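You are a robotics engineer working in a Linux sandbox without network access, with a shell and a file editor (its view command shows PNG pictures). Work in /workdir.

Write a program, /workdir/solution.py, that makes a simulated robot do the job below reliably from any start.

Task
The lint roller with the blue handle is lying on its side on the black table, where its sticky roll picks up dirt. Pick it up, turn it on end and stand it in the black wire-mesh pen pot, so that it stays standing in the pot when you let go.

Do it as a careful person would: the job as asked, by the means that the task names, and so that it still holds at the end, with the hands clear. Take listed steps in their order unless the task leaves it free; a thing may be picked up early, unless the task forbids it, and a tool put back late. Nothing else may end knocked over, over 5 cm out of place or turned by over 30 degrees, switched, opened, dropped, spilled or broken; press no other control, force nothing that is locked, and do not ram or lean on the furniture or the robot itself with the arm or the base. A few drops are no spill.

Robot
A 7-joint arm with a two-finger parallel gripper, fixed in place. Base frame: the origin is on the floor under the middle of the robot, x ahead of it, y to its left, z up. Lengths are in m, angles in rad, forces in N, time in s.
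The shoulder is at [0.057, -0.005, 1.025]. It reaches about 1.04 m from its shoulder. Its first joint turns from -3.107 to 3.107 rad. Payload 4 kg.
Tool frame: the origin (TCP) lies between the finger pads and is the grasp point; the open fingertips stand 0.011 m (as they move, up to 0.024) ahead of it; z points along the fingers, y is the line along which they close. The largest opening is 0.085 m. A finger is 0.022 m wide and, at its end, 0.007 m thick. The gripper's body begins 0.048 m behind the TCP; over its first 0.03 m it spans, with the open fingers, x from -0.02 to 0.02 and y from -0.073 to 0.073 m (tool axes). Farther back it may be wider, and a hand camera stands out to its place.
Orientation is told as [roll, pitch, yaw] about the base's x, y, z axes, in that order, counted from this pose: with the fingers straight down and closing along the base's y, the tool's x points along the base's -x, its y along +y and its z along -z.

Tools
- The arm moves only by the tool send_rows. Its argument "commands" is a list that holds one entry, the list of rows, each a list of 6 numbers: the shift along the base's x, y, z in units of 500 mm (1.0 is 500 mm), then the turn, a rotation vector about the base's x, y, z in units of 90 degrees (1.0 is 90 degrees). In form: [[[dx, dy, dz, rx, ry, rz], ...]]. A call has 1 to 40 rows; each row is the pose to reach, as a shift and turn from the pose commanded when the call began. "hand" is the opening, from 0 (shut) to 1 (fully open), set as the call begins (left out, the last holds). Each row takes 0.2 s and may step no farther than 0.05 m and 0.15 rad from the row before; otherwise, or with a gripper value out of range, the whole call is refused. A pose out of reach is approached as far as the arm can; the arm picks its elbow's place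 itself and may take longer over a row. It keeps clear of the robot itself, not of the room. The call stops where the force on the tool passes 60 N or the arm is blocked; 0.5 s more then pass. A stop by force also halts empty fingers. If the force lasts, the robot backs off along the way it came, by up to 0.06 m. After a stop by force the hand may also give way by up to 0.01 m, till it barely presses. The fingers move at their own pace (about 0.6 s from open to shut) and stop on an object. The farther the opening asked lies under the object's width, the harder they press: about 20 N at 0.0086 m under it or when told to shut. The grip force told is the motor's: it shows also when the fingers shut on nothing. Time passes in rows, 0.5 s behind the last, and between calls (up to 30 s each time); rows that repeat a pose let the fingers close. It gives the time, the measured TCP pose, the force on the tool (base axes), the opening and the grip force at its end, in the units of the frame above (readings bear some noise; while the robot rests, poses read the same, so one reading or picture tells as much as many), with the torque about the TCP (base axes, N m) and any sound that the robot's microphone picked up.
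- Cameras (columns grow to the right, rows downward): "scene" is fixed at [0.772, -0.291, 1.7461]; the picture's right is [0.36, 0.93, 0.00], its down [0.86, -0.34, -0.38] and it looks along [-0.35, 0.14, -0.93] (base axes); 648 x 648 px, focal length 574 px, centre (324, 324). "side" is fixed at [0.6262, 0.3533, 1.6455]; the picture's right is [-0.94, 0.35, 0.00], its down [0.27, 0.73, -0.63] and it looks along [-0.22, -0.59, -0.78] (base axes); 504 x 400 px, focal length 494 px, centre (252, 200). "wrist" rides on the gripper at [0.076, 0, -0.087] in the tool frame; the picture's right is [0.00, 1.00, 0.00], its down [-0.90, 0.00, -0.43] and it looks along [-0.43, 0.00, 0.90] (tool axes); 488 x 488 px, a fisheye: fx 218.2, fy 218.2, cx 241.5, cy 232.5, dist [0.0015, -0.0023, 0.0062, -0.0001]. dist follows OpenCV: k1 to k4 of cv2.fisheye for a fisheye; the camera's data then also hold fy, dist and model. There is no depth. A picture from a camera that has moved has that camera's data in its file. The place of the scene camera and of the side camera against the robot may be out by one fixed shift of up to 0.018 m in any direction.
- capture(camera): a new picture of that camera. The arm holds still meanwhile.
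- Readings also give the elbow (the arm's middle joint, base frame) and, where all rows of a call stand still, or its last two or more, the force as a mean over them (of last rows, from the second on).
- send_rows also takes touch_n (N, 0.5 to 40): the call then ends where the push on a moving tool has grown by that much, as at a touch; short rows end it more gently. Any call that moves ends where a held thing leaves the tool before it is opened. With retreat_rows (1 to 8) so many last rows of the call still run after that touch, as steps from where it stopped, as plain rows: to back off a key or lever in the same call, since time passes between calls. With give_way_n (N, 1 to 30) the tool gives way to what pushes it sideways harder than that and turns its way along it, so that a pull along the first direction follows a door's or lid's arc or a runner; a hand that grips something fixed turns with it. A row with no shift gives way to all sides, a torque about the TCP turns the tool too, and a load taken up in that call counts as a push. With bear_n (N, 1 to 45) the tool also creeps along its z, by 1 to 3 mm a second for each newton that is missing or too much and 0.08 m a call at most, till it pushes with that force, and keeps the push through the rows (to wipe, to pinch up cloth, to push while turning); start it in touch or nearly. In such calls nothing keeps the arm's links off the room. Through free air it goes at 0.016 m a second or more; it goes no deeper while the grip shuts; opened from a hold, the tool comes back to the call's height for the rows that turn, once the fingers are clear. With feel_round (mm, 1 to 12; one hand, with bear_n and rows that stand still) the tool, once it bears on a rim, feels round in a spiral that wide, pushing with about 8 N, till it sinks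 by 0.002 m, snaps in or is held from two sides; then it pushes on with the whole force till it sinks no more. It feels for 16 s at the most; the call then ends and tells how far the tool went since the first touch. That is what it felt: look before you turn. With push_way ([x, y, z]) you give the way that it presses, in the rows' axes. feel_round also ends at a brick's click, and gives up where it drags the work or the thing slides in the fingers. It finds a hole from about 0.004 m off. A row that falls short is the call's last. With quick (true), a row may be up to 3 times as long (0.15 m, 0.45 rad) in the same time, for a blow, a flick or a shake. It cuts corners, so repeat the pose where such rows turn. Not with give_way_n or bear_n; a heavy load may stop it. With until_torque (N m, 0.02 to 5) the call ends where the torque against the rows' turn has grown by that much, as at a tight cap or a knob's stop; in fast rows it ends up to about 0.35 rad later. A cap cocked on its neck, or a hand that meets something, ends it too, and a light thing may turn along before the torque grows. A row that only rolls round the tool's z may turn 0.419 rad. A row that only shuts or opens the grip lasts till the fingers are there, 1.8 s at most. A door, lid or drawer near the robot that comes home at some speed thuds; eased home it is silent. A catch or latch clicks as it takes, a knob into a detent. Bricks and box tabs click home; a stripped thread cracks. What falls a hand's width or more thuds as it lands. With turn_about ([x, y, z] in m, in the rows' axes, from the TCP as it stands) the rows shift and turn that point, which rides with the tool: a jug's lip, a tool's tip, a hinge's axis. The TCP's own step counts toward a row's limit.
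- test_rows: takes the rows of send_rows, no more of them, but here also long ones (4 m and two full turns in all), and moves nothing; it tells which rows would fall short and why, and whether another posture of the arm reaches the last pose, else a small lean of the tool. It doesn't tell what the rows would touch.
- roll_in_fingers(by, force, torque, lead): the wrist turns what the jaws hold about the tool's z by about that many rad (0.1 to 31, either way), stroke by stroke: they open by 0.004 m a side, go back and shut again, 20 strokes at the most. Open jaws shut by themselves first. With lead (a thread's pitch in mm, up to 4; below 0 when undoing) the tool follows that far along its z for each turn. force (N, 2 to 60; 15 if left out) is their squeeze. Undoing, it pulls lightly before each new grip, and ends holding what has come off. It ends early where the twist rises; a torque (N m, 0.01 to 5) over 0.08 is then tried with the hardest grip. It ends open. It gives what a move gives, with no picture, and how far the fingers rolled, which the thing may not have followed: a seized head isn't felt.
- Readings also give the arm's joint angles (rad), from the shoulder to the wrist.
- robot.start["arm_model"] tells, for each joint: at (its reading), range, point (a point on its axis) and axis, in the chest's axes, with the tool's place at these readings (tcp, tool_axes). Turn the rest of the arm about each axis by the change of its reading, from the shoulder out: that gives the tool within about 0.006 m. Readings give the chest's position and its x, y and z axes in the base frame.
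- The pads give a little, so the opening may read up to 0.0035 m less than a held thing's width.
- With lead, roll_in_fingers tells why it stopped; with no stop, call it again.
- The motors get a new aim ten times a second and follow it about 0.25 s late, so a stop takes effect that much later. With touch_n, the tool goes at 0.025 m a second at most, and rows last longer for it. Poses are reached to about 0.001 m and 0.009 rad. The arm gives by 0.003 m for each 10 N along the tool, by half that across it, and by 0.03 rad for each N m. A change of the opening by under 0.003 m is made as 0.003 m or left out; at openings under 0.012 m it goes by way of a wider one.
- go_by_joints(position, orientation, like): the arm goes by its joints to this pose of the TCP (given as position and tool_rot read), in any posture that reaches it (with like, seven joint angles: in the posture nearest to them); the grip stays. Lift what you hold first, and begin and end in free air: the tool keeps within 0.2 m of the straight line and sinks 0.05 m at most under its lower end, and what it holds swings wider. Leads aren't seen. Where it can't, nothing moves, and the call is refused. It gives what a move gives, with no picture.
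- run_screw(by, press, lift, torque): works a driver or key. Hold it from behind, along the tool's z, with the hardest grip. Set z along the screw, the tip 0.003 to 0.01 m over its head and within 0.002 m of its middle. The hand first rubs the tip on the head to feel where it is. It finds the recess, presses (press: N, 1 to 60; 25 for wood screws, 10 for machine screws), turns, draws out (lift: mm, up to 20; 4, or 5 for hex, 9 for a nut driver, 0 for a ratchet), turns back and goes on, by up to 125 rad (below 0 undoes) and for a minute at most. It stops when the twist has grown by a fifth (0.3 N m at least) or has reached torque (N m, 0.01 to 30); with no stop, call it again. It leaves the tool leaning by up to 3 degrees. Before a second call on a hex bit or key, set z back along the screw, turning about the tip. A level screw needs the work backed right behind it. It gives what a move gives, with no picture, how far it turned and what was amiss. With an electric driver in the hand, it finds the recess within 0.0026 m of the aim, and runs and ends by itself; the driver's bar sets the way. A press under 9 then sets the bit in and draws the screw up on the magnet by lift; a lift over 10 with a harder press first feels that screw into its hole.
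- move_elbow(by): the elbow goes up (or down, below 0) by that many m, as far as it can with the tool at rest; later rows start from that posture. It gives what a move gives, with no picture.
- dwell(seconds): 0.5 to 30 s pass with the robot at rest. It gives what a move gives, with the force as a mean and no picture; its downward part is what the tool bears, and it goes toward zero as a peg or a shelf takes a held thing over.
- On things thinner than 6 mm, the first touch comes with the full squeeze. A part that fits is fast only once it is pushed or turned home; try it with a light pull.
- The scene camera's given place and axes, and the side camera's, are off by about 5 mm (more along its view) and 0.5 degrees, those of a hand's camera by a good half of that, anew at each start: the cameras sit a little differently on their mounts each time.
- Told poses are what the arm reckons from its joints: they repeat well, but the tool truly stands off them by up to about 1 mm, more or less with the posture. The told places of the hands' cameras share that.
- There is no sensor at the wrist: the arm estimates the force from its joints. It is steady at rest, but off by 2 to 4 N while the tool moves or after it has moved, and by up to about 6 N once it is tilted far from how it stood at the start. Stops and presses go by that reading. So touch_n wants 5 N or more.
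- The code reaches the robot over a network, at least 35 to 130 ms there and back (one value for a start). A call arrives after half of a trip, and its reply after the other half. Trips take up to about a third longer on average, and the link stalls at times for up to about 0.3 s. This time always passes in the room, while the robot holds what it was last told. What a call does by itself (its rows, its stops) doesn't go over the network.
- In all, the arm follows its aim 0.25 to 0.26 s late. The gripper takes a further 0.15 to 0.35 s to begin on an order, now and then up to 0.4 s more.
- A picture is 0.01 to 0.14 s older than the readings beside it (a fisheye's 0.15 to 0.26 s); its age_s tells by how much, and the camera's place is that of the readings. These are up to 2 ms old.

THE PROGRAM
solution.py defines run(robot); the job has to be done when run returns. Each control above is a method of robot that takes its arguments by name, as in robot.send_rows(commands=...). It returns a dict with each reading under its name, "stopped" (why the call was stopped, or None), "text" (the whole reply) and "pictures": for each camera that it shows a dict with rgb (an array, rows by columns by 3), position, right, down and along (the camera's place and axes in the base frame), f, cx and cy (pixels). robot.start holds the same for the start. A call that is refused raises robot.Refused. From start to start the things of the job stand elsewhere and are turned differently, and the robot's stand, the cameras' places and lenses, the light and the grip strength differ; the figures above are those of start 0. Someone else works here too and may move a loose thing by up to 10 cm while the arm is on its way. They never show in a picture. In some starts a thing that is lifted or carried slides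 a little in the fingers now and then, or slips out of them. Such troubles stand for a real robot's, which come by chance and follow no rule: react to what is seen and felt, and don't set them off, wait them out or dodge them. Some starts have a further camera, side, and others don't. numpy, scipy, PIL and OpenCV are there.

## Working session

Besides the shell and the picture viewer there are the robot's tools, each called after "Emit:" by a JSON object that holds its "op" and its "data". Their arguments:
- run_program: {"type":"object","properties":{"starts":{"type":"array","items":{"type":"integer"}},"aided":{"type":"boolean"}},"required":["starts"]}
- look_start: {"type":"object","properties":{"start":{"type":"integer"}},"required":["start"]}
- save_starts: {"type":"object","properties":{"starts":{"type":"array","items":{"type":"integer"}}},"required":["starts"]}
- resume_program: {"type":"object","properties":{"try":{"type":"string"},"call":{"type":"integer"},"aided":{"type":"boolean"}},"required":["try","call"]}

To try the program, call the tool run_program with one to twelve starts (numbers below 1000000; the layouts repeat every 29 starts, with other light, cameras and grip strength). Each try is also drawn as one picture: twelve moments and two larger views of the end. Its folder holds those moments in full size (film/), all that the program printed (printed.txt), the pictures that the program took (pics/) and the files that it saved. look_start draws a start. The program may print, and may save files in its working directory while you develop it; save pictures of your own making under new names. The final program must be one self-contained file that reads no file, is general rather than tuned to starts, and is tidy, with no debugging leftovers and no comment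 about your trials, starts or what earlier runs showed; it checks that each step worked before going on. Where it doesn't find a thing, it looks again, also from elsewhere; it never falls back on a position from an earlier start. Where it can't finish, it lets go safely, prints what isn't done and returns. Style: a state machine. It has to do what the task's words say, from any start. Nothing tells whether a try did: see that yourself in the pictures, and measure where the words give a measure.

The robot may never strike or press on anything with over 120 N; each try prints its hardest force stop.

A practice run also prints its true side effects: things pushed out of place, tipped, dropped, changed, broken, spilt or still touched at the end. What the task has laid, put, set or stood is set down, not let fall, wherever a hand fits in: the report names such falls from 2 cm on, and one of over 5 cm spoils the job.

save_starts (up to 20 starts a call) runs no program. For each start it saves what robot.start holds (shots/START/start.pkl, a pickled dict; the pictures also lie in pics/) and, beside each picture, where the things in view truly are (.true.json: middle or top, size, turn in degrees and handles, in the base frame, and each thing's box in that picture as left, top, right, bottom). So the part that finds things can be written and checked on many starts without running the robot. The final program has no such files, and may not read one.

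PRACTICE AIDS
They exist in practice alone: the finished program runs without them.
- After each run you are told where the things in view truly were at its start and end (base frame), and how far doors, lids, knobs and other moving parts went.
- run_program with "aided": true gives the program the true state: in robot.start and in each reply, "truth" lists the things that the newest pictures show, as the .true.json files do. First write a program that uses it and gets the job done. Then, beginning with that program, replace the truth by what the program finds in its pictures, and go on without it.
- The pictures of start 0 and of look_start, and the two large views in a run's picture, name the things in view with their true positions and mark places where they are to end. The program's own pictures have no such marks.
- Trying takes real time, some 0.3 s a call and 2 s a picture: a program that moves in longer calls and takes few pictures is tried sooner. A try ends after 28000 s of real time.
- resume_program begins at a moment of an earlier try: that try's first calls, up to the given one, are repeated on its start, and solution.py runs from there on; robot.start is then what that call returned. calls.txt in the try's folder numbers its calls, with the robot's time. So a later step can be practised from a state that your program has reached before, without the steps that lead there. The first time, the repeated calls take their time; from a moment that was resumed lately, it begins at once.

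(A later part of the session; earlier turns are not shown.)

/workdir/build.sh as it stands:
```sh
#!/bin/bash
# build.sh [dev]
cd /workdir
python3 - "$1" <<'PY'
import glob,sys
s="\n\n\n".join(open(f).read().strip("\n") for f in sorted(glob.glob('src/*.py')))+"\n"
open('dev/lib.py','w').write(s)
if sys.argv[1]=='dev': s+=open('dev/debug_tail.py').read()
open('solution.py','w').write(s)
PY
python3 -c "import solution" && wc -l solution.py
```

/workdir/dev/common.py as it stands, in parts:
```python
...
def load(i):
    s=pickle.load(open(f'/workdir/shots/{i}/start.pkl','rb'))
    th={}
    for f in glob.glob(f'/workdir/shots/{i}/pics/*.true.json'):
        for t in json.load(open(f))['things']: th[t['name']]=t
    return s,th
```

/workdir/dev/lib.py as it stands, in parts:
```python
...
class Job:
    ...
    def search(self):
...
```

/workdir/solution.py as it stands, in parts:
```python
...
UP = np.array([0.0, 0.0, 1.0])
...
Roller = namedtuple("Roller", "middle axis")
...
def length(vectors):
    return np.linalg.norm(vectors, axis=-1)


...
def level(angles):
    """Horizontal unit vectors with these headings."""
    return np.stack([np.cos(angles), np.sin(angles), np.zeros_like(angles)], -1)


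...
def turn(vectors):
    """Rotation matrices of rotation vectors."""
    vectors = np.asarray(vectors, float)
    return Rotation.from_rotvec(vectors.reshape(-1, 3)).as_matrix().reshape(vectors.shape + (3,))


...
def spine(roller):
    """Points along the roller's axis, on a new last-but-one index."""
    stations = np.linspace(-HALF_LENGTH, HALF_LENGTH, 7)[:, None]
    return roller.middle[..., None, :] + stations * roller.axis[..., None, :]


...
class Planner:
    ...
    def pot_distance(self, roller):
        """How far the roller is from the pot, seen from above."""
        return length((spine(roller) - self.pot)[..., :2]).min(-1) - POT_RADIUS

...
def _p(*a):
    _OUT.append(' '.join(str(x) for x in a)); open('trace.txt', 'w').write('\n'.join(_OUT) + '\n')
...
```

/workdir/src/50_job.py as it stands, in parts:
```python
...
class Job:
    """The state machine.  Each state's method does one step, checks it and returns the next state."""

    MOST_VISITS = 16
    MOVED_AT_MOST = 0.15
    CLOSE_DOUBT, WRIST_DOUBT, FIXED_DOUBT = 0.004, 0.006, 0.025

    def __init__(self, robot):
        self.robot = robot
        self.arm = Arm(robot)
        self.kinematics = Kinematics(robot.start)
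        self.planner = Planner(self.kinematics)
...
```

View /workdir/runs/012_start203/film.png

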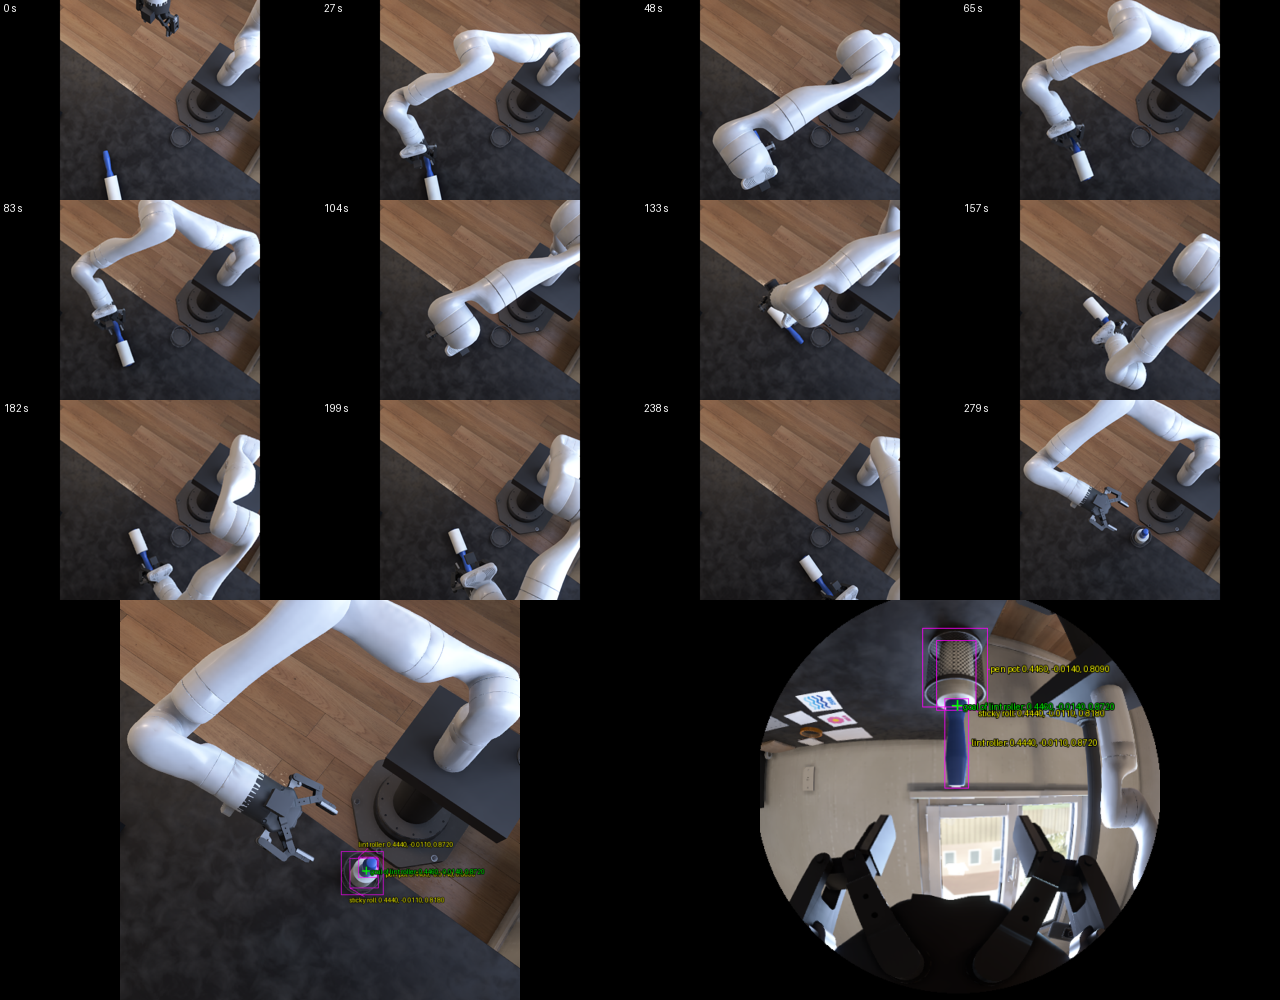

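```bash
cd /workdir; cut -c1-200 runs/012_start203/trace.txt | grep -v "go_by_joints\|dwell\|hand': 0.49" | sed -n '118,260p' | sed 's/ q \[[^]]*\]//'
```

```text
      find_pot wrist ok score 0.37 at [ 0.445 -0.009]
TAKE lean 30 bank -15 face 1 pot 1
   #90 send_rows 8 {} t 148.3 p [ 0.513 -0.112  0.832] F [1.6, 2.4, 0.0] w 0.0424 0.0  
      find_resting_roller wrist [ 0.491 -0.165  0.786] [-0.203 -0.979  0.   ]
      find_pot wrist None score 0.19 at [ 0.312 -0.052]
      find_pot scene ok score 0.54 at [ 0.447 -0.005]
   #93 send_rows 11 {'touch_n': 8} t 151.6 p [ 0.5   -0.132  0.795] F [1.0, 1.4, 0.6] w 0.0424 0.1  
   #94 send_rows 5 {'hand': 0.0} t 153.6 p [ 0.5   -0.132  0.795] F [1.1, 1.7, 0.7] w 0.0221 27.1  
      find_held_roller station -35.1 lean 30.5 side 0.3 off -8.4
LIFT 
   #96 send_rows 9 {} t 156.5 p [ 0.501 -0.13   0.92 ] F [0.7, 1.3, -3.9] w 0.0221 27.3  
      find_held_roller station -35.6 lean 29.5 side 0.3 off -10.9
      find_pot wrist None score 0.15 at [ 0.337 -0.079]
      find_pot scene ok score 0.27 at [ 0.447 -0.005]
CARRY 
   #100 send_rows 21 {} t 162.2 p [ 0.532 -0.209  0.966] F [0.1, 1.4, -2.4] w 0.0221 26.8  
   #101 send_rows 21 {} t 164.3 p [ 0.539 -0.229  0.967] F [0.3, -0.5, -1.4] w 0.0 20.8 stopped in row 7: the held thing left the tool; the commanded pose
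RECOVER 
   #103 send_rows 6 {} t 168.3 p [ 0.528 -0.26   0.99 ] F [0.9, 0.7, -1.6] w 0.0424 0.2  
   #104 send_rows 7 {} t 170.4 p [ 0.528 -0.26   1.07 ] F [0.2, -1.2, -3.1] w 0.0424 0.1  
SURVEY 
      find_resting_roller scene [ 0.598 -0.097  0.786] [-0.497 -0.868  0.   ]
      find_pot scene ok score 0.84 at [ 0.447 -0.005]
      find_pot wrist ok score 0.52 at [ 0.445 -0.006]
      find_resting_roller wrist [ 0.595 -0.106  0.786] [-0.488 -0.873  0.   ]
APPROACH 
INSPECT 
      find_resting_roller wrist [ 0.596 -0.103  0.786] [-0.495 -0.869  0.   ]
      find_pot wrist ok score 0.62 at [ 0.441 -0.011]
TAKE lean 35 bank 10 face 1 pot 1
   #113 send_rows 8 {} t 182.1 p [ 0.619 -0.047  0.828] F [0.5, 1.3, 1.4] w 0.0424 0.1  
      find_resting_roller wrist [ 0.597 -0.103  0.786] [-0.498 -0.867  0.   ]
      find_pot wrist None score 0.18 at [ 0.456 -0.001]
      find_pot scene ok score 0.86 at [ 0.447 -0.005]
   #116 send_rows 11 {'touch_n': 8} t 185.3 p [ 0.613 -0.072  0.793] F [1.0, 1.7, 1.3] w 0.0424 0.0  
   #117 send_rows 5 {'hand': 0.0} t 187.6 p [ 0.613 -0.072  0.793] F [1.3, 1.9, 1.2] w 0.0221 27.1  
      find_held_roller station -35.4 lean 35.0 side 0.1 off -7.2
LIFT 
   #119 send_rows 6 {} t 189.5 p [ 0.613 -0.072  0.847] F [0.9, 0.8, -3.0] w 0.0 21.2 stopped in row 5: the held thing left the tool; the commanded pose i
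RECOVER 
   #121 send_rows 6 {} t 193.5 p [ 0.619 -0.049  0.88 ] F [0.8, -0.7, -1.0] w 0.0424 0.1  
   #122 send_rows 13 {} t 196.8 p [ 0.62  -0.049  1.07 ] F [1.1, 1.5, -2.4] w 0.0424 0.0  
SURVEY 
      find_resting_roller scene [ 0.599 -0.1    0.786] [-0.507 -0.862  0.   ]
      find_pot scene ok score 0.86 at [ 0.447 -0.005]
      find_pot wrist ok score 0.72 at [ 0.442 -0.011]
      find_resting_roller wrist [ 0.597 -0.106  0.786] [-0.501 -0.866  0.   ]
APPROACH 
INSPECT 
      find_resting_roller wrist [ 0.597 -0.106  0.786] [-0.505 -0.863  0.   ]
      find_pot wrist ok score 0.61 at [ 0.442 -0.011]
TAKE lean 35 bank 10 face 1 pot 1
   #131 send_rows 8 {} t 205.4 p [ 0.622 -0.051  0.829] F [0.6, 0.9, 1.3] w 0.0424 0.0  
      find_resting_roller wrist [ 0.598 -0.106  0.786] [-0.508 -0.861  0.   ]
      find_pot wrist None score 0.16 at [ 0.547 -0.043]
      find_pot scene ok score 0.86 at [ 0.447 -0.005]
   #134 send_rows 11 {'touch_n': 8} t 208.8 p [ 0.614 -0.076  0.792] F [1.6, 1.9, -0.1] w 0.0424 0.1  
   #135 send_rows 5 {'hand': 0.0} t 211.0 p [ 0.614 -0.076  0.793] F [1.5, 2.1, -0.1] w 0.0221 27.5  
      find_held_roller station -34.7 lean 34.8 side -0.0 off -7.5
LIFT 
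   #137 send_rows 6 {} t 213.3 p [ 0.614 -0.075  0.854] F [1.3, 0.3, -3.5] w 0.0221 26.8  
      find_held_roller station -35.1 lean 35.1 side -0.0 off -7.5
      find_pot wrist ok score 0.35 at [ 0.442 -0.008]
CARRY 
   #140 send_rows 34 {} t 219.4 p [ 0.57  -0.067  1.007] F [0.9, -1.4, -2.3] w 0.0 21.6 stopped in row 24: the held thing left the tool; the commanded pos
RECOVER 
   #142 send_rows 6 {} t 223.5 p [ 0.559 -0.098  1.03 ] F [1.0, 0.5, -2.3] w 0.0416 0.1  
   #143 send_rows 5 {} t 225.1 p [ 0.559 -0.097  1.07 ] F [0.3, -0.9, -2.8] w 0.0416 0.0  
SURVEY 
      find_resting_roller scene [0.594 0.088 0.786] [-0.312 -0.95   0.   ]
      find_pot scene ok score 0.86 at [ 0.447 -0.005]
      find_pot wrist ok score 0.66 at [ 0.445 -0.01 ]
      find_resting_roller wrist [0.591 0.08  0.786] [-0.303 -0.953  0.   ]
APPROACH 
INSPECT 
      find_resting_roller wrist [0.591 0.082 0.786] [-0.31  -0.951  0.   ]
      find_pot wrist ok score 0.46 at [ 0.441 -0.015]
TAKE lean 30 bank 10 face 1 pot 1
   #152 send_rows 8 {} t 237.4 p [0.602 0.137 0.832] F [1.1, 1.5, 1.1] w 0.0416 0.0  
      find_resting_roller wrist [0.592 0.082 0.786] [-0.312 -0.95   0.   ]
      find_pot wrist None score 0.22 at [ 0.441 -0.021]
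      find_pot scene ok score 0.83 at [ 0.447 -0.005]
   #155 send_rows 12 {'touch_n': 8} t 240.9 p [0.601 0.114 0.793] F [1.3, 2.0, 0.6] w 0.0416 0.2  
   #156 send_rows 5 {'hand': 0.0} t 243.0 p [0.601 0.114 0.793] F [1.4, 2.3, 0.4] w 0.0216 26.9  
      find_held_roller station -33.7 lean 30.7 side 0.2 off -6.1
LIFT 
   #158 send_rows 9 {} t 245.9 p [0.601 0.114 0.917] F [1.1, 0.8, -2.7] w 0.0216 26.7  
      find_held_roller station -34.0 lean 30.7 side 0.2 off -5.9
      find_pot wrist ok score 0.50 at [ 0.441 -0.015]
CARRY 
   #161 send_rows 21 {} t 251.6 p [0.619 0.13  0.963] F [-0.2, -0.4, -2.5] w 0.0216 27.0  
   #162 send_rows 21 {} t 256.4 p [ 0.442 -0.021  1.025] F [1.9, 0.0, -1.7] w 0.0216 26.5  
ALIGN 
      find_held_roller station -33.6 lean 26.9 side -0.0 off -5.1
      find_pot wrist ok score 0.62 at [ 0.446 -0.01 ]
   #165 send_rows 4 {} t 258.5 p [ 0.445 -0.016  1.025] F [0.0, -2.5, -2.4] w 0.0216 27.2  
ALIGN 
      find_held_roller station -33.4 lean 26.2 side -0.1 off -6.4
      find_pot wrist ok score 0.67 at [ 0.446 -0.01 ]
LOWER 
   #168 send_rows 25 {'touch_n': 5} t 264.8 p [ 0.446 -0.016  0.917] F [0.8, -0.8, -0.9] w 0.0216 26.4  
      find_held_roller station -33.5 lean 26.1 side -0.1 off -6.4
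SEAT 
   #170 send_rows 5 {'touch_n': 5} t 266.9 p [ 0.446 -0.016  0.913] F [1.0, -0.5, -0.7] w 0.0216 26.9  
   #171 send_rows 17 {'touch_n': 5} t 269.8 p [ 0.446 -0.017  0.906] F [0.6, 0.2, 0.9] w 0.0216 26.3 stopped in row 11: the force on the tool changed by a
      find_held_roller station -40.8 lean 29.8 side 0.1 off -3.7
RELEASE 
   #173 send_rows 5 {'hand': 1.0} t 272.6 p [ 0.446 -0.017  0.906] F [-0.1, 0.0, 0.2] w 0.0853 0.1  
   #174 send_rows 12 {} t 275.6 p [ 0.463 -0.114  0.954] F [0.2, -0.1, -1.0] w 0.0853 0.0  
   #175 send_rows 7 {} t 277.7 p [ 0.464 -0.114  1.015] F [-1.1, -0.8, -2.6] w 0.0853 0.0  
VERIFY 
      find_potted_roller wrist [ 0.443 -0.003  0.87 ] [-0.014  0.048 -0.999]
      find_pot wrist ok score 0.62 at [ 0.445 -0.009]
```

```bash
cd /workdir; cat dev/scn_stand.py; sed -i 's/MOST_VISITS = 16/MOST_VISITS = 30/' src/50_job.py
cat > dev/scn_moved.py <<'E'


def _scenario(job):
    seed = int(abs(np.asarray(job.robot.start['pictures']['scene']['rgb']).astype(np.int64).sum())) % 100003
    rng = np.random.default_rng(seed)
    kinds = [('approach', 'roller'), ('approach', 'pot'), ('take', 'roller'), ('carry', 'pot'), ('lower', 'pot'), ('take', 'pot')]
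    for k in rng.choice(len(kinds), 2, replace=False):
        def hook(when, what):
            f = getattr(job, when); done = []
            def w():
                if not done:
                    done.append(1)
                    for _ in range(200):
                        d = rng.uniform(0.03, 0.1) * level(np.array(rng.uniform(0, 6.283)))
                        if what == 'roller':
                            r = Roller(job.roller.middle + d, turn(rng.uniform(-.4, .4) * UP) @ job.roller.axis)
                            if job.planner.pot_distance(r) > 0.05 and length(r.middle[:2]) < 0.9 and job.planner.table.top(spine(r)).min() > 0.03: break
                        elif job.planner.table.top((job.planner.pot + d)[None])[0] > 0.04: break
                    if what == 'roller': job.roller = r
                    else:
                        job.planner.pot = job.planner.pot + d
                        job.pot_sightings = {c: p + d for c, p in job.pot_sightings.items()}
                    print('EVENT', when, what, np.round(d[:2], 3)); _p('EVENT', when, what, np.round(d[:2], 3))
                return f()
            setattr(job, when, w)
        hook(*kinds[k])
E
./build.sh dev; cat dev/scn_moved.py >> solution.py; python3 -c "import solution"
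```

```text
def _scenario(job):
    """Test: the first time, stand the roller on the table beside the pot."""
    real = job.carry; done = []
    def carry():
        if done: return real()
        done.append(1); pl, arm = job.planner, job.arm
        b, path = next((b, p) for b, p in pl.carries(job.held, arm.joints, (0, 0), []) if arm.can_follow(p) and length((in_base(job.held, p[11]).middle - pl.pot)[:2]) > 0.1)
        arm.follow(path[:12], step=0.022); job.see_held()
        foot = job.held_foot(); down = upright_pose(job.held, np.append(foot[:2], TABLE_Z), b)
        arm.follow([raised(down, 0.008)], step=0.008); arm.follow([raised(down, -0.005)], step=0.001, touch=5)
        return State.RELEASE
    job.carry = carry
1422 solution.py
```

Emit:
{"op": "run_program", "data": {"starts": [0,1,2,3,4,5,6,7,8,10,11,12], "aided": true}}

```text
start 0: the program ran to its end; ended at 167 s after 110 calls; force stops 0; side effects: none; picture: runs/013_start0/film.png
truly, at the start (base frame, m): lint roller middle [0.753, -0.159, 0.786], turned 52.0 degrees; pen pot middle [0.446, -0.014, 0.809], turned -127.0 degrees
truly, at the end (base frame, m): lint roller middle [0.446, -0.013, 0.872], turned -5.0 degrees; pen pot middle [0.446, -0.014, 0.809], turned -127.0 degrees; sticky roll middle [0.446, -0.013, 0.818], turned to 5.9 degrees (shut 0.0, open 360.0)
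truly, parts that move: sticky roll turns from 0 (shut) to 360 (open) degrees: 0 at the start, -7.7 to 5.9 on the way, 5.9 at the end
EVENT approach roller [-0.068  0.019]
EVENT take pot [-0.011  0.043]
Done: the lint roller stands in the pen pot.
surv appr insp appr insp insp appr insp take insp appr insp take lift reco surv appr insp take lift carr reco surv appr insp take lift carr reco surv appr insp take lift carr alig alig lowe seat rele veri t 166.5

start 1: the program ran to its end; ended at 84 s after 52 calls; force stops 0; side effects: none; picture: runs/013_start1/film.png
truly, at the start (base frame, m): lint roller middle [-0.041, -0.753, 0.786], turned -167.0 degrees; pen pot middle [0.201, -0.471, 0.809], turned -50.0 degrees
truly, at the end (base frame, m): lint roller middle [0.206, -0.47, 0.872], turned 111.0 degrees; pen pot middle [0.201, -0.471, 0.809], turned -50.0 degrees; sticky roll middle [0.206, -0.47, 0.818], turned to 2.5 degrees (shut 0.0, open 360.0); wave transfer middle [0.195, -0.615, 0.76], its own corners [[0.249, -0.57, 0.76], [0.15, -0.561, 0.76], [0.141, -0.66, 0.76], [0.24, -0.669, 0.76]], 100% lying open; flower transfer middle [0.32, -0.62, 0.76], its own corners [[0.364, -0.565, 0.76], [0.265, -0.576, 0.76], [0.276, -0.675, 0.76], [0.375, -0.664, 0.76]], 100% lying open; blank fabric patch middle [0.265, -0.735, 0.761], its own corners [[0.307, -0.692, 0.761], [0.217, -0.698, 0.761], [0.223, -0.778, 0.761], [0.313, -0.772, 0.761]], 100% lying open
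truly, parts that move: sticky roll turns from 0 (shut) to 360 (open) degrees: 0.1 at the start, 0.1 to 2.5 on the way, 2.5 at the end
EVENT take roller [-0.034  0.03 ]
EVENT lower pot [-0.052 -0.066]
Done: the lint roller stands in the pen pot.
surv appr insp insp take insp appr insp take lift carr alig lowe alig alig lowe seat rele veri t 84.0

start 2: the program ran to its end; ended at 104 s after 56 calls; force stops 0; side effects: none; picture: runs/013_start2/film.png
truly, at the start (base frame, m): lint roller middle [0.796, -0.168, 0.786], turned 126.0 degrees; pen pot middle [0.614, 0.098, 0.809], turned -71.0 degrees
truly, at the end (base frame, m): lint roller middle [0.613, 0.099, 0.872], turned -7.0 degrees; pen pot middle [0.614, 0.098, 0.809], turned -71.0 degrees; sticky roll middle [0.613, 0.099, 0.818], turned to 0.3 degrees (shut 0.0, open 360.0); wave transfer middle [0.765, 0.145, 0.76], its own corners [[0.72, 0.199, 0.76], [0.711, 0.099, 0.76], [0.81, 0.091, 0.76], [0.819, 0.19, 0.76]], 100% lying open; flower transfer middle [0.77, 0.27, 0.76], its own corners [[0.715, 0.314, 0.76], [0.726, 0.215, 0.76], [0.825, 0.225, 0.76], [0.815, 0.325, 0.76]], 100% lying open
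truly, parts that move: sticky roll turns from 0 (shut) to 360 (open) degrees: 0 at the start, -0.2 to 1.1 on the way, 0.3 at the end
EVENT approach roller [ 0.083 -0.036]
EVENT carry pot [0.019 0.074]
Done: the lint roller stands in the pen pot.
surv appr insp appr insp insp take rela appr insp take lift carr alig alig lowe seat rele veri t 104.1

start 3: the program ran to its end; ended at 114 s after 76 calls; force stops 0; side effects: none; picture: runs/013_start3/film.png
truly, at the start (base frame, m): lint roller middle [0.718, 0.111, 0.786], turned 116.0 degrees; pen pot middle [0.299, 0.227, 0.809], turned -106.0 degrees
truly, at the end (base frame, m): lint roller middle [0.297, 0.23, 0.872], turned 29.0 degrees; pen pot middle [0.299, 0.227, 0.809], turned -106.0 degrees; sticky roll middle [0.297, 0.23, 0.818], turned to -2.5 degrees (shut 0.0, open 360.0); wave transfer middle [0.565, 0.345, 0.76], its own corners [[0.52, 0.399, 0.76], [0.511, 0.3, 0.76], [0.61, 0.291, 0.76], [0.619, 0.39, 0.76]], 100% lying open
truly, parts that move: sticky roll turns from 0 (shut) to 360 (open) degrees: 0 at the start, -2.5 to 3.6 on the way, -2.5 at the end
EVENT approach pot [0.004 0.06 ]
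EVENT lower pot [ 0.089 -0.001]
Done: the lint roller stands in the pen pot.
surv appr insp insp appr insp take lift carr reco surv appr insp appr insp take lift carr alig alig alig lowe alig alig lowe seat rele veri t 113.7

start 4: the program ran to its end; ended at 89 s after 51 calls; force stops 0; side effects: none; picture: runs/013_start4/film.png
truly, at the start (base frame, m): lint roller middle [0.82, 0.087, 0.786], turned 104.0 degrees; pen pot middle [0.639, -0.111, 0.809], turned 13.0 degrees
truly, at the end (base frame, m): lint roller middle [0.638, -0.111, 0.872], turned 122.0 degrees; pen pot middle [0.639, -0.111, 0.809], turned 13.0 degrees; sticky roll middle [0.638, -0.111, 0.818], turned to -1.9 degrees (shut 0.0, open 360.0); wave transfer middle [0.765, 0.145, 0.76], its own corners [[0.72, 0.199, 0.76], [0.711, 0.099, 0.76], [0.81, 0.091, 0.76], [0.819, 0.19, 0.76]], 100% lying open
truly, parts that move: sticky roll turns from 0 (shut) to 360 (open) degrees: 0 at the start, -2 to 0 on the way, -1.9 at the end
EVENT approach roller [-0.018  0.07 ]
EVENT take roller [-0.028 -0.018]
Done: the lint roller stands in the pen pot.
surv appr insp appr insp insp appr insp take insp appr insp take lift carr alig alig lowe seat rele veri t 88.3

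start 5: the program ran to its end; ended at 122 s after 65 calls; force stops 0; side effects: none; picture: runs/013_start5/film.png
truly, at the start (base frame, m): lint roller middle [0.894, 0.125, 0.786], turned -137.0 degrees; pen pot middle [0.641, -0.075, 0.809], turned -109.0 degrees
truly, at the end (base frame, m): lint roller middle [0.642, -0.074, 0.872], turned 40.0 degrees; pen pot middle [0.641, -0.075, 0.809], turned -109.0 degrees; sticky roll middle [0.642, -0.074, 0.818], turned to 4.0 degrees (shut 0.0, open 360.0)
truly, parts that move: sticky roll turns from 0 (shut) to 360 (open) degrees: 0 at the start, 0 to 4 on the way, 4 at the end
EVENT approach roller [-0.026 -0.065]
EVENT lower pot [-0.069 -0.042]
Done: the lint roller stands in the pen pot.
surv appr insp appr insp insp take rela appr insp take lift carr alig alig lowe alig alig lowe seat rele veri t 121.6

start 6: the program ran to its end; ended at 95 s after 63 calls; force stops 0; side effects: none; picture: runs/013_start6/film.png
truly, at the start (base frame, m): lint roller middle [0.765, 0.021, 0.786], turned 74.0 degrees; pen pot middle [0.592, -0.138, 0.809], turned 115.0 degrees
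truly, at the end (base frame, m): lint roller middle [0.591, -0.139, 0.872], turned -112.0 degrees; pen pot middle [0.592, -0.138, 0.809], turned 115.0 degrees; sticky roll middle [0.591, -0.139, 0.818], turned to -16.1 degrees (shut 0.0, open 360.0); wave transfer middle [0.715, 0.145, 0.76], its own corners [[0.67, 0.199, 0.76], [0.661, 0.099, 0.76], [0.76, 0.091, 0.76], [0.769, 0.19, 0.76]], 100% lying open
truly, parts that move: sticky roll turns from 0 (shut) to 360 (open) degrees: 0 at the start, -16.1 to 0 on the way, -16.1 at the end
EVENT take roller [ 0.045 -0.005]
EVENT take pot [-0.079  0.04 ]
Done: the lint roller stands in the pen pot.
surv appr insp insp take insp appr insp take lift carr reco surv appr insp take lift carr alig lowe seat rele veri t 95.3

start 7: the program ran to its end; ended at 95 s after 61 calls; force stops 0; side effects: none; picture: runs/013_start7/film.png
truly, at the start (base frame, m): lint roller middle [0.865, -0.084, 0.786], turned 91.0 degrees; pen pot middle [0.475, -0.084, 0.809], turned -131.0 degrees
truly, at the end (base frame, m): lint roller middle [0.475, -0.087, 0.872], turned 80.0 degrees; pen pot middle [0.475, -0.084, 0.809], turned -131.0 degrees; sticky roll middle [0.475, -0.087, 0.818], turned to -2.0 degrees (shut 0.0, open 360.0); wave transfer middle [0.765, 0.145, 0.76], its own corners [[0.72, 0.199, 0.76], [0.711, 0.1, 0.76], [0.81, 0.091, 0.76], [0.819, 0.19, 0.76]], 100% lying open
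truly, parts that move: sticky roll turns from 0 (shut) to 360 (open) degrees: 0 at the start, -3 to 0 on the way, -2 at the end
EVENT approach roller [ 0.014 -0.057]
EVENT carry pot [0.01  0.038]
Done: the lint roller stands in the pen pot.
surv appr insp appr insp insp take rela appr insp take lift carr alig carr alig alig lowe seat rele veri t 95.2

start 8: the program ran to its end; ended at 114 s after 72 calls; force stops 0; side effects: none; picture: runs/013_start8/film.png
truly, at the start (base frame, m): lint roller middle [0.865, -0.065, 0.786], turned -103.0 degrees; pen pot middle [0.65, -0.174, 0.809], turned -115.0 degrees
truly, at the end (base frame, m): lint roller middle [0.652, -0.172, 0.872], turned 27.0 degrees; pen pot middle [0.65, -0.174, 0.809], turned -115.0 degrees; sticky roll middle [0.652, -0.172, 0.818], turned to 7.4 degrees (shut 0.0, open 360.0)
truly, parts that move: sticky roll turns from 0 (shut) to 360 (open) degrees: 0 at the start, 0 to 7.4 on the way, 7.4 at the end
EVENT take pot [0.016 0.07 ]
EVENT lower pot [-0.059  0.043]
Done: the lint roller stands in the pen pot.
surv appr insp insp appr insp take insp appr insp take rela appr insp take lift carr alig alig lowe alig alig lowe seat rele veri t 113.5

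start 10: the program ran to its end; ended at 91 s after 58 calls; force stops 0; side effects: none; picture: runs/013_start10/film.png
truly, at the start (base frame, m): lint roller middle [0.692, 0.11, 0.786], turned 139.0 degrees; pen pot middle [0.461, -0.099, 0.809], turned -38.0 degrees; sticky roll middle [0.651, 0.145, 0.786], turned to 0.0 degrees (shut 0.0, open 360.0)
truly, at the end (base frame, m): lint roller middle [0.46, -0.098, 0.872], turned 79.0 degrees; pen pot middle [0.461, -0.099, 0.809], turned -38.0 degrees; sticky roll middle [0.46, -0.098, 0.818], turned to -2.8 degrees (shut 0.0, open 360.0); wave transfer middle [0.765, 0.145, 0.76], its own corners [[0.72, 0.199, 0.76], [0.711, 0.099, 0.76], [0.81, 0.091, 0.76], [0.819, 0.19, 0.76]], 100% lying open
truly, parts that move: sticky roll turns from 0 (shut) to 360 (open) degrees: 0 at the start, -3.3 to 0 on the way, -2.8 at the end
EVENT take roller [ 0.049 -0.009]
EVENT lower pot [0.029 0.079]
Done: the lint roller stands in the pen pot.
surv appr insp insp take insp appr insp take lift carr alig alig lowe alig alig alig lowe seat rele veri t 90.7

start 11: the program ran to its end; ended at 91 s after 55 calls; force stops 0; side effects: none; picture: runs/013_start11/film.png
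truly, at the start (base frame, m): lint roller middle [0.851, 0.014, 0.786], turned -129.0 degrees; pen pot middle [0.526, -0.065, 0.809], turned -150.0 degrees
truly, at the end (base frame, m): lint roller middle [0.525, -0.063, 0.872], turned 47.0 degrees; pen pot middle [0.526, -0.065, 0.809], turned -150.0 degrees; sticky roll middle [0.525, -0.063, 0.818], turned to -1.3 degrees (shut 0.0, open 360.0)
truly, parts that move: sticky roll turns from 0 (shut) to 360 (open) degrees: 0 at the start, -1.3 to 1.5 on the way, -1.3 at the end
EVENT approach pot [ 0.038 -0.039]
EVENT approach roller [-0.051  0.016]
Done: the lint roller stands in the pen pot.
surv appr insp appr insp insp take rela appr insp take lift carr alig alig lowe seat rele veri t 90.5

start 12: the program ran to its end; ended at 149 s after 97 calls; force stops 0; side effects: none; picture: runs/013_start12/film.png
truly, at the start (base frame, m): lint roller middle [0.76, -0.093, 0.786], turned -147.0 degrees; pen pot middle [0.595, 0.03, 0.809], turned 169.0 degrees
truly, at the end (base frame, m): lint roller middle [0.594, 0.029, 0.872], turned -4.0 degrees; pen pot middle [0.595, 0.03, 0.809], turned 169.0 degrees; sticky roll middle [0.594, 0.029, 0.818], turned to -2.1 degrees (shut 0.0, open 360.0)
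truly, parts that move: sticky roll turns from 0 (shut) to 360 (open) degrees: 0 at the start, -2.1 to 1.5 on the way, -2.1 at the end
EVENT take roller [-0.053  0.036]
EVENT lower pot [ 0.008 -0.078]
Done: the lint roller stands in the pen pot.
surv appr insp insp appr insp take insp appr insp take rela appr insp take lift carr reco surv appr insp take lift carr alig alig alig lowe alig alig lowe seat rele veri t 149.0
```

```bash
cd /workdir; cat > dev/drops.py <<'E'
import glob,re,collections
rows=[]
for f in sorted(glob.glob('runs/*/trace.txt')):
    run,st=re.match(r'runs/(\d+)_start(\d+)',f).groups()
    L=open(f).read().split('\n'); state=None; drops=[]; rowsheld=0; forces=[]; slides=[]
    last=None
    for l in L:
        m=re.match(r'^([A-Z_]+) ',l)
        if m: state=m.group(1)
        m=re.search(r'send_rows (\d+) .* w ([\d.]+) ([\d.]+) q',l)
        if m:
            n,w,g=int(m.group(1)),float(m.group(2)),float(m.group(3))
            if 'left the tool' in l:
                r=re.search(r'in row (\d+)',l); k=int(r.group(1)) if r else n
                drops.append('%s:%d/%d'%(state[:4],k,n)); rowsheld+=k
            elif 0.016<w<0.034 and g>10:
                forces.append(g)
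                if "'hand'" not in l and 'touch' not in l: rowsheld+=n
    if forces: rows.append((int(st)%29,int(st),run,rowsheld,sum(forces)/len(forces),drops))
for r in sorted(rows):
    if r[5] or sum(1 for x in rows if x[1]==r[1])>1: print('L%d s%d run%s rows %d F %.1f'%r[:5],' '.join(r[5]))
print(len(rows))
by=collections.defaultdict(lambda:[0,0,0])
for r in rows: by[r[2]][0]+=1; by[r[2]][1]+=r[3]; by[r[2]][2]+=len(r[5])
print(dict(by))
E
python3 dev/drops.py
```

```text
L0 s0 run011 rows 71 F 19.9 
L0 s0 run013 rows 106 F 19.8 LIFT:7/9 CARR:6/33 CARR:9/33
L0 s203 run009 rows 68 F 26.8 CARR:17/33
L0 s203 run012 rows 218 F 26.9 CARR:14/34 CARR:8/34 CARR:16/34 CARR:18/20 CARR:7/21 LIFT:5/6 CARR:24/34
L2 s2 run006 rows 82 F 43.9 
L2 s2 run013 rows 82 F 43.8 
L2 s205 run009 rows 109 F 24.8 LIFT:9/9 LIFT:6/9 CARR:12/19
L2 s205 run012 rows 78 F 24.9 
L3 s3 run013 rows 116 F 40.8 CARR:21/33
L3 s206 run009 rows 333 F 41.8 
L3 s206 run010 rows 67 F 41.7 
L4 s4 run006 rows 52 F 22.8 
L4 s4 run013 rows 46 F 22.9 
L4 s207 run009 rows 35 F 20.6 
L4 s207 run012 rows 41 F 20.7 
L6 s6 run013 rows 63 F 42.9 CARR:11/19
L9 s9 run011 rows 93 F 21.8 LIFT:6/9 CARR:1/11
L10 s10 run011 rows 74 F 29.8 
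L10 s10 run013 rows 77 F 29.6 
L12 s12 run013 rows 89 F 36.8 CARR:12/20
L13 s100 run007 rows 94 F 28.0 CARR:12/34
L15 s102 run007 rows 212 F 25.8 
L15 s102 run008 rows 61 F 25.8 
L16 s219 run010 rows 96 F 41.8 CARR:13/27
L16 s219 run012 rows 88 F 41.7 CARR:16/20
L18 s221 run010 rows 92 F 40.7 CARR:17/33
L18 s221 run012 rows 45 F 40.6 
L19 s222 run010 rows 77 F 33.8 CARR:11/28
L19 s222 run012 rows 67 F 33.8 
L23 s110 run007 rows 211 F 37.7 
L23 s110 run008 rows 58 F 37.8 
L24 s111 run007 rows 254 F 44.9 
L24 s111 run008 rows 92 F 44.9 
L28 s202 run009 rows 72 F 35.6 
L28 s202 run012 rows 72 F 35.9 LIFT:6/6
78
{'006': [3, 210, 0], '007': [12, 1539, 1], '008': [11, 699, 0], '009': [12, 999, 4], '010': [12, 732, 3], '011': [4, 323, 2], '012': [12, 915, 9], '013': [12, 963, 6]}
```

```bash
cd /workdir; ./build.sh; python3 -m pyflakes solution.py 2>&1 | head; awk 'length>120{print FILENAME":"FNR": "length}' src/*.py; python3 - <<'E'
import ast,re,collections
s=open('solution.py').read(); t=ast.parse(s)
names=collections.Counter(re.findall(r'[A-Za-z_][A-Za-z_0-9]*',s))
for n in ast.walk(t):
    if isinstance(n,(ast.FunctionDef,ast.ClassDef)) and names[n.name]<2: print('once',n.name)
    if isinstance(n,ast.Name) and isinstance(n.ctx,ast.Store) and names[n.id]<2: print('once',n.id)
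    if isinstance(n,ast.Attribute) and isinstance(n.ctx,ast.Store) and names[n.attr]<2: print('once attr',n.attr)
E
ls shots/0 shots/0/pics 2>/dev/null | head -20; cat shots/0/pics/*scene*.true.json 2>/dev/null | head -c 2500; grep -n "#" solution.py | grep -v "# ---"
```

```text
1352 solution.py
python3.13: No module named pyflakes
src/20_vision.py:47: 123
src/30_plan.py:69: 121
src/30_plan.py:247: 123
src/30_plan.py:323: 123
src/30_plan.py:334: 121
src/30_plan.py:338: 122
src/50_job.py:340: 124
once survey
once search
once approach
once inspect
once relay
once lift
once align
once seat
once release
once verify
once recover
once give_up
shots/0:
pics
start.pkl

shots/0/pics:
000_scene.json
000_scene.png
000_scene.true.json
000_side.json
000_side.png
000_side.true.json
000_wrist.json
000_wrist.png
000_wrist.true.json
{"time_s": 0.0, "things": [{"name": "lint roller", "centre": [0.753, -0.159, 0.786], "size": [0.216, 0.029, 0.029], "yaw": 52.0, "tilt": 6, "foot_top_z": [0.77, 0.801], "handles": [[0.718, -0.203, 0.786]], "box": [327, 494, 463, 550]}, {"name": "pen pot", "centre": [0.446, -0.014, 0.809], "size": [0.08, 0.08, 0.098], "yaw": -127.0, "tilt": 0, "foot_top_z": [0.76, 0.858], "box": [373, 283, 426, 348]}]}615:# The hand and wrist as balls: x, y, z in the tool frame, and radius.
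626:# The height of the carried roller's lowest point: over bare table, and over the pot or other things.
628:# Where to hold the upright roller to see the pot: how far short of it, and how far aside.
632:# A way to take the handle: `lean` points the fingers toward the roll; `bank` rolls the hand about
633:# a lying roller, or is its bearing toward a standing one; `facing` is 1 with the camera on the roll's
634:# side and -1 with it on the handle's; `shift` moves the grip from the neck toward the handle's tip.
895:# Heights of the TCP at which the hand clears the pot, and a standing roller too.
1060:    # Steps that several states share.
1089:            self.arm.rest(0.5)  # A fresh reading tells whether the roller is still there.
1150:    # The states.
```

```bash
cd /workdir; python3 - <<'E'
import pickle,json
L=pickle.load(open('runs/013_start4/log.pkl','rb'))
for t in L[-1][4]: print(t)
E
ls start0/pics; cat runs/013_start4/printed.txt | head; ls runs/013_start4
```

```text
{'name': 'lint roller', 'centre': [0.638, -0.111, 0.872], 'size': [0.216, 0.029, 0.029], 'yaw': 122.0, 'tilt': 90, 'foot_top_z': [0.764, 0.98], 'handles': [[0.638, -0.111, 0.928]]}
{'name': 'pen pot', 'centre': [0.639, -0.111, 0.809], 'size': [0.08, 0.08, 0.098], 'yaw': 13.0, 'tilt': 0, 'foot_top_z': [0.76, 0.858]}
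{'name': 'sticky roll', 'centre': [0.638, -0.111, 0.818], 'moves': 'turns', 'axis': [0.0, 0.0, -1.0], 'pivot': [0.638, -0.111, 0.818], 'now': -1.9, 'shut_open': [0.0, 360.0]}
{'name': 'wave transfer', 'centre': [0.765, 0.145, 0.76], 'corners': [[0.819, 0.19, 0.76], [0.72, 0.199, 0.76], [0.711, 0.099, 0.76], [0.81, 0.091, 0.76]], 'top_z': 0.76, 'own_corners': [[0.72, 0.199, 0.76], [0.711, 0.099, 0.76], [0.81, 0.091, 0.76], [0.819, 0.19, 0.76]], 'lies_open': 1.0}
000_scene.json
000_scene.png
000_side.json
000_side.png
000_wrist.json
000_wrist.png
EVENT approach roller [-0.018  0.07 ]
EVENT take roller [-0.028 -0.018]
Done: the lint roller stands in the pen pot.
surv appr insp appr insp insp appr insp take insp appr insp take lift carr alig alig lowe seat rele veri t 88.3
calls.txt
film
film.png
log.pkl
pics
printed.txt
solution.py
trace.txt
```

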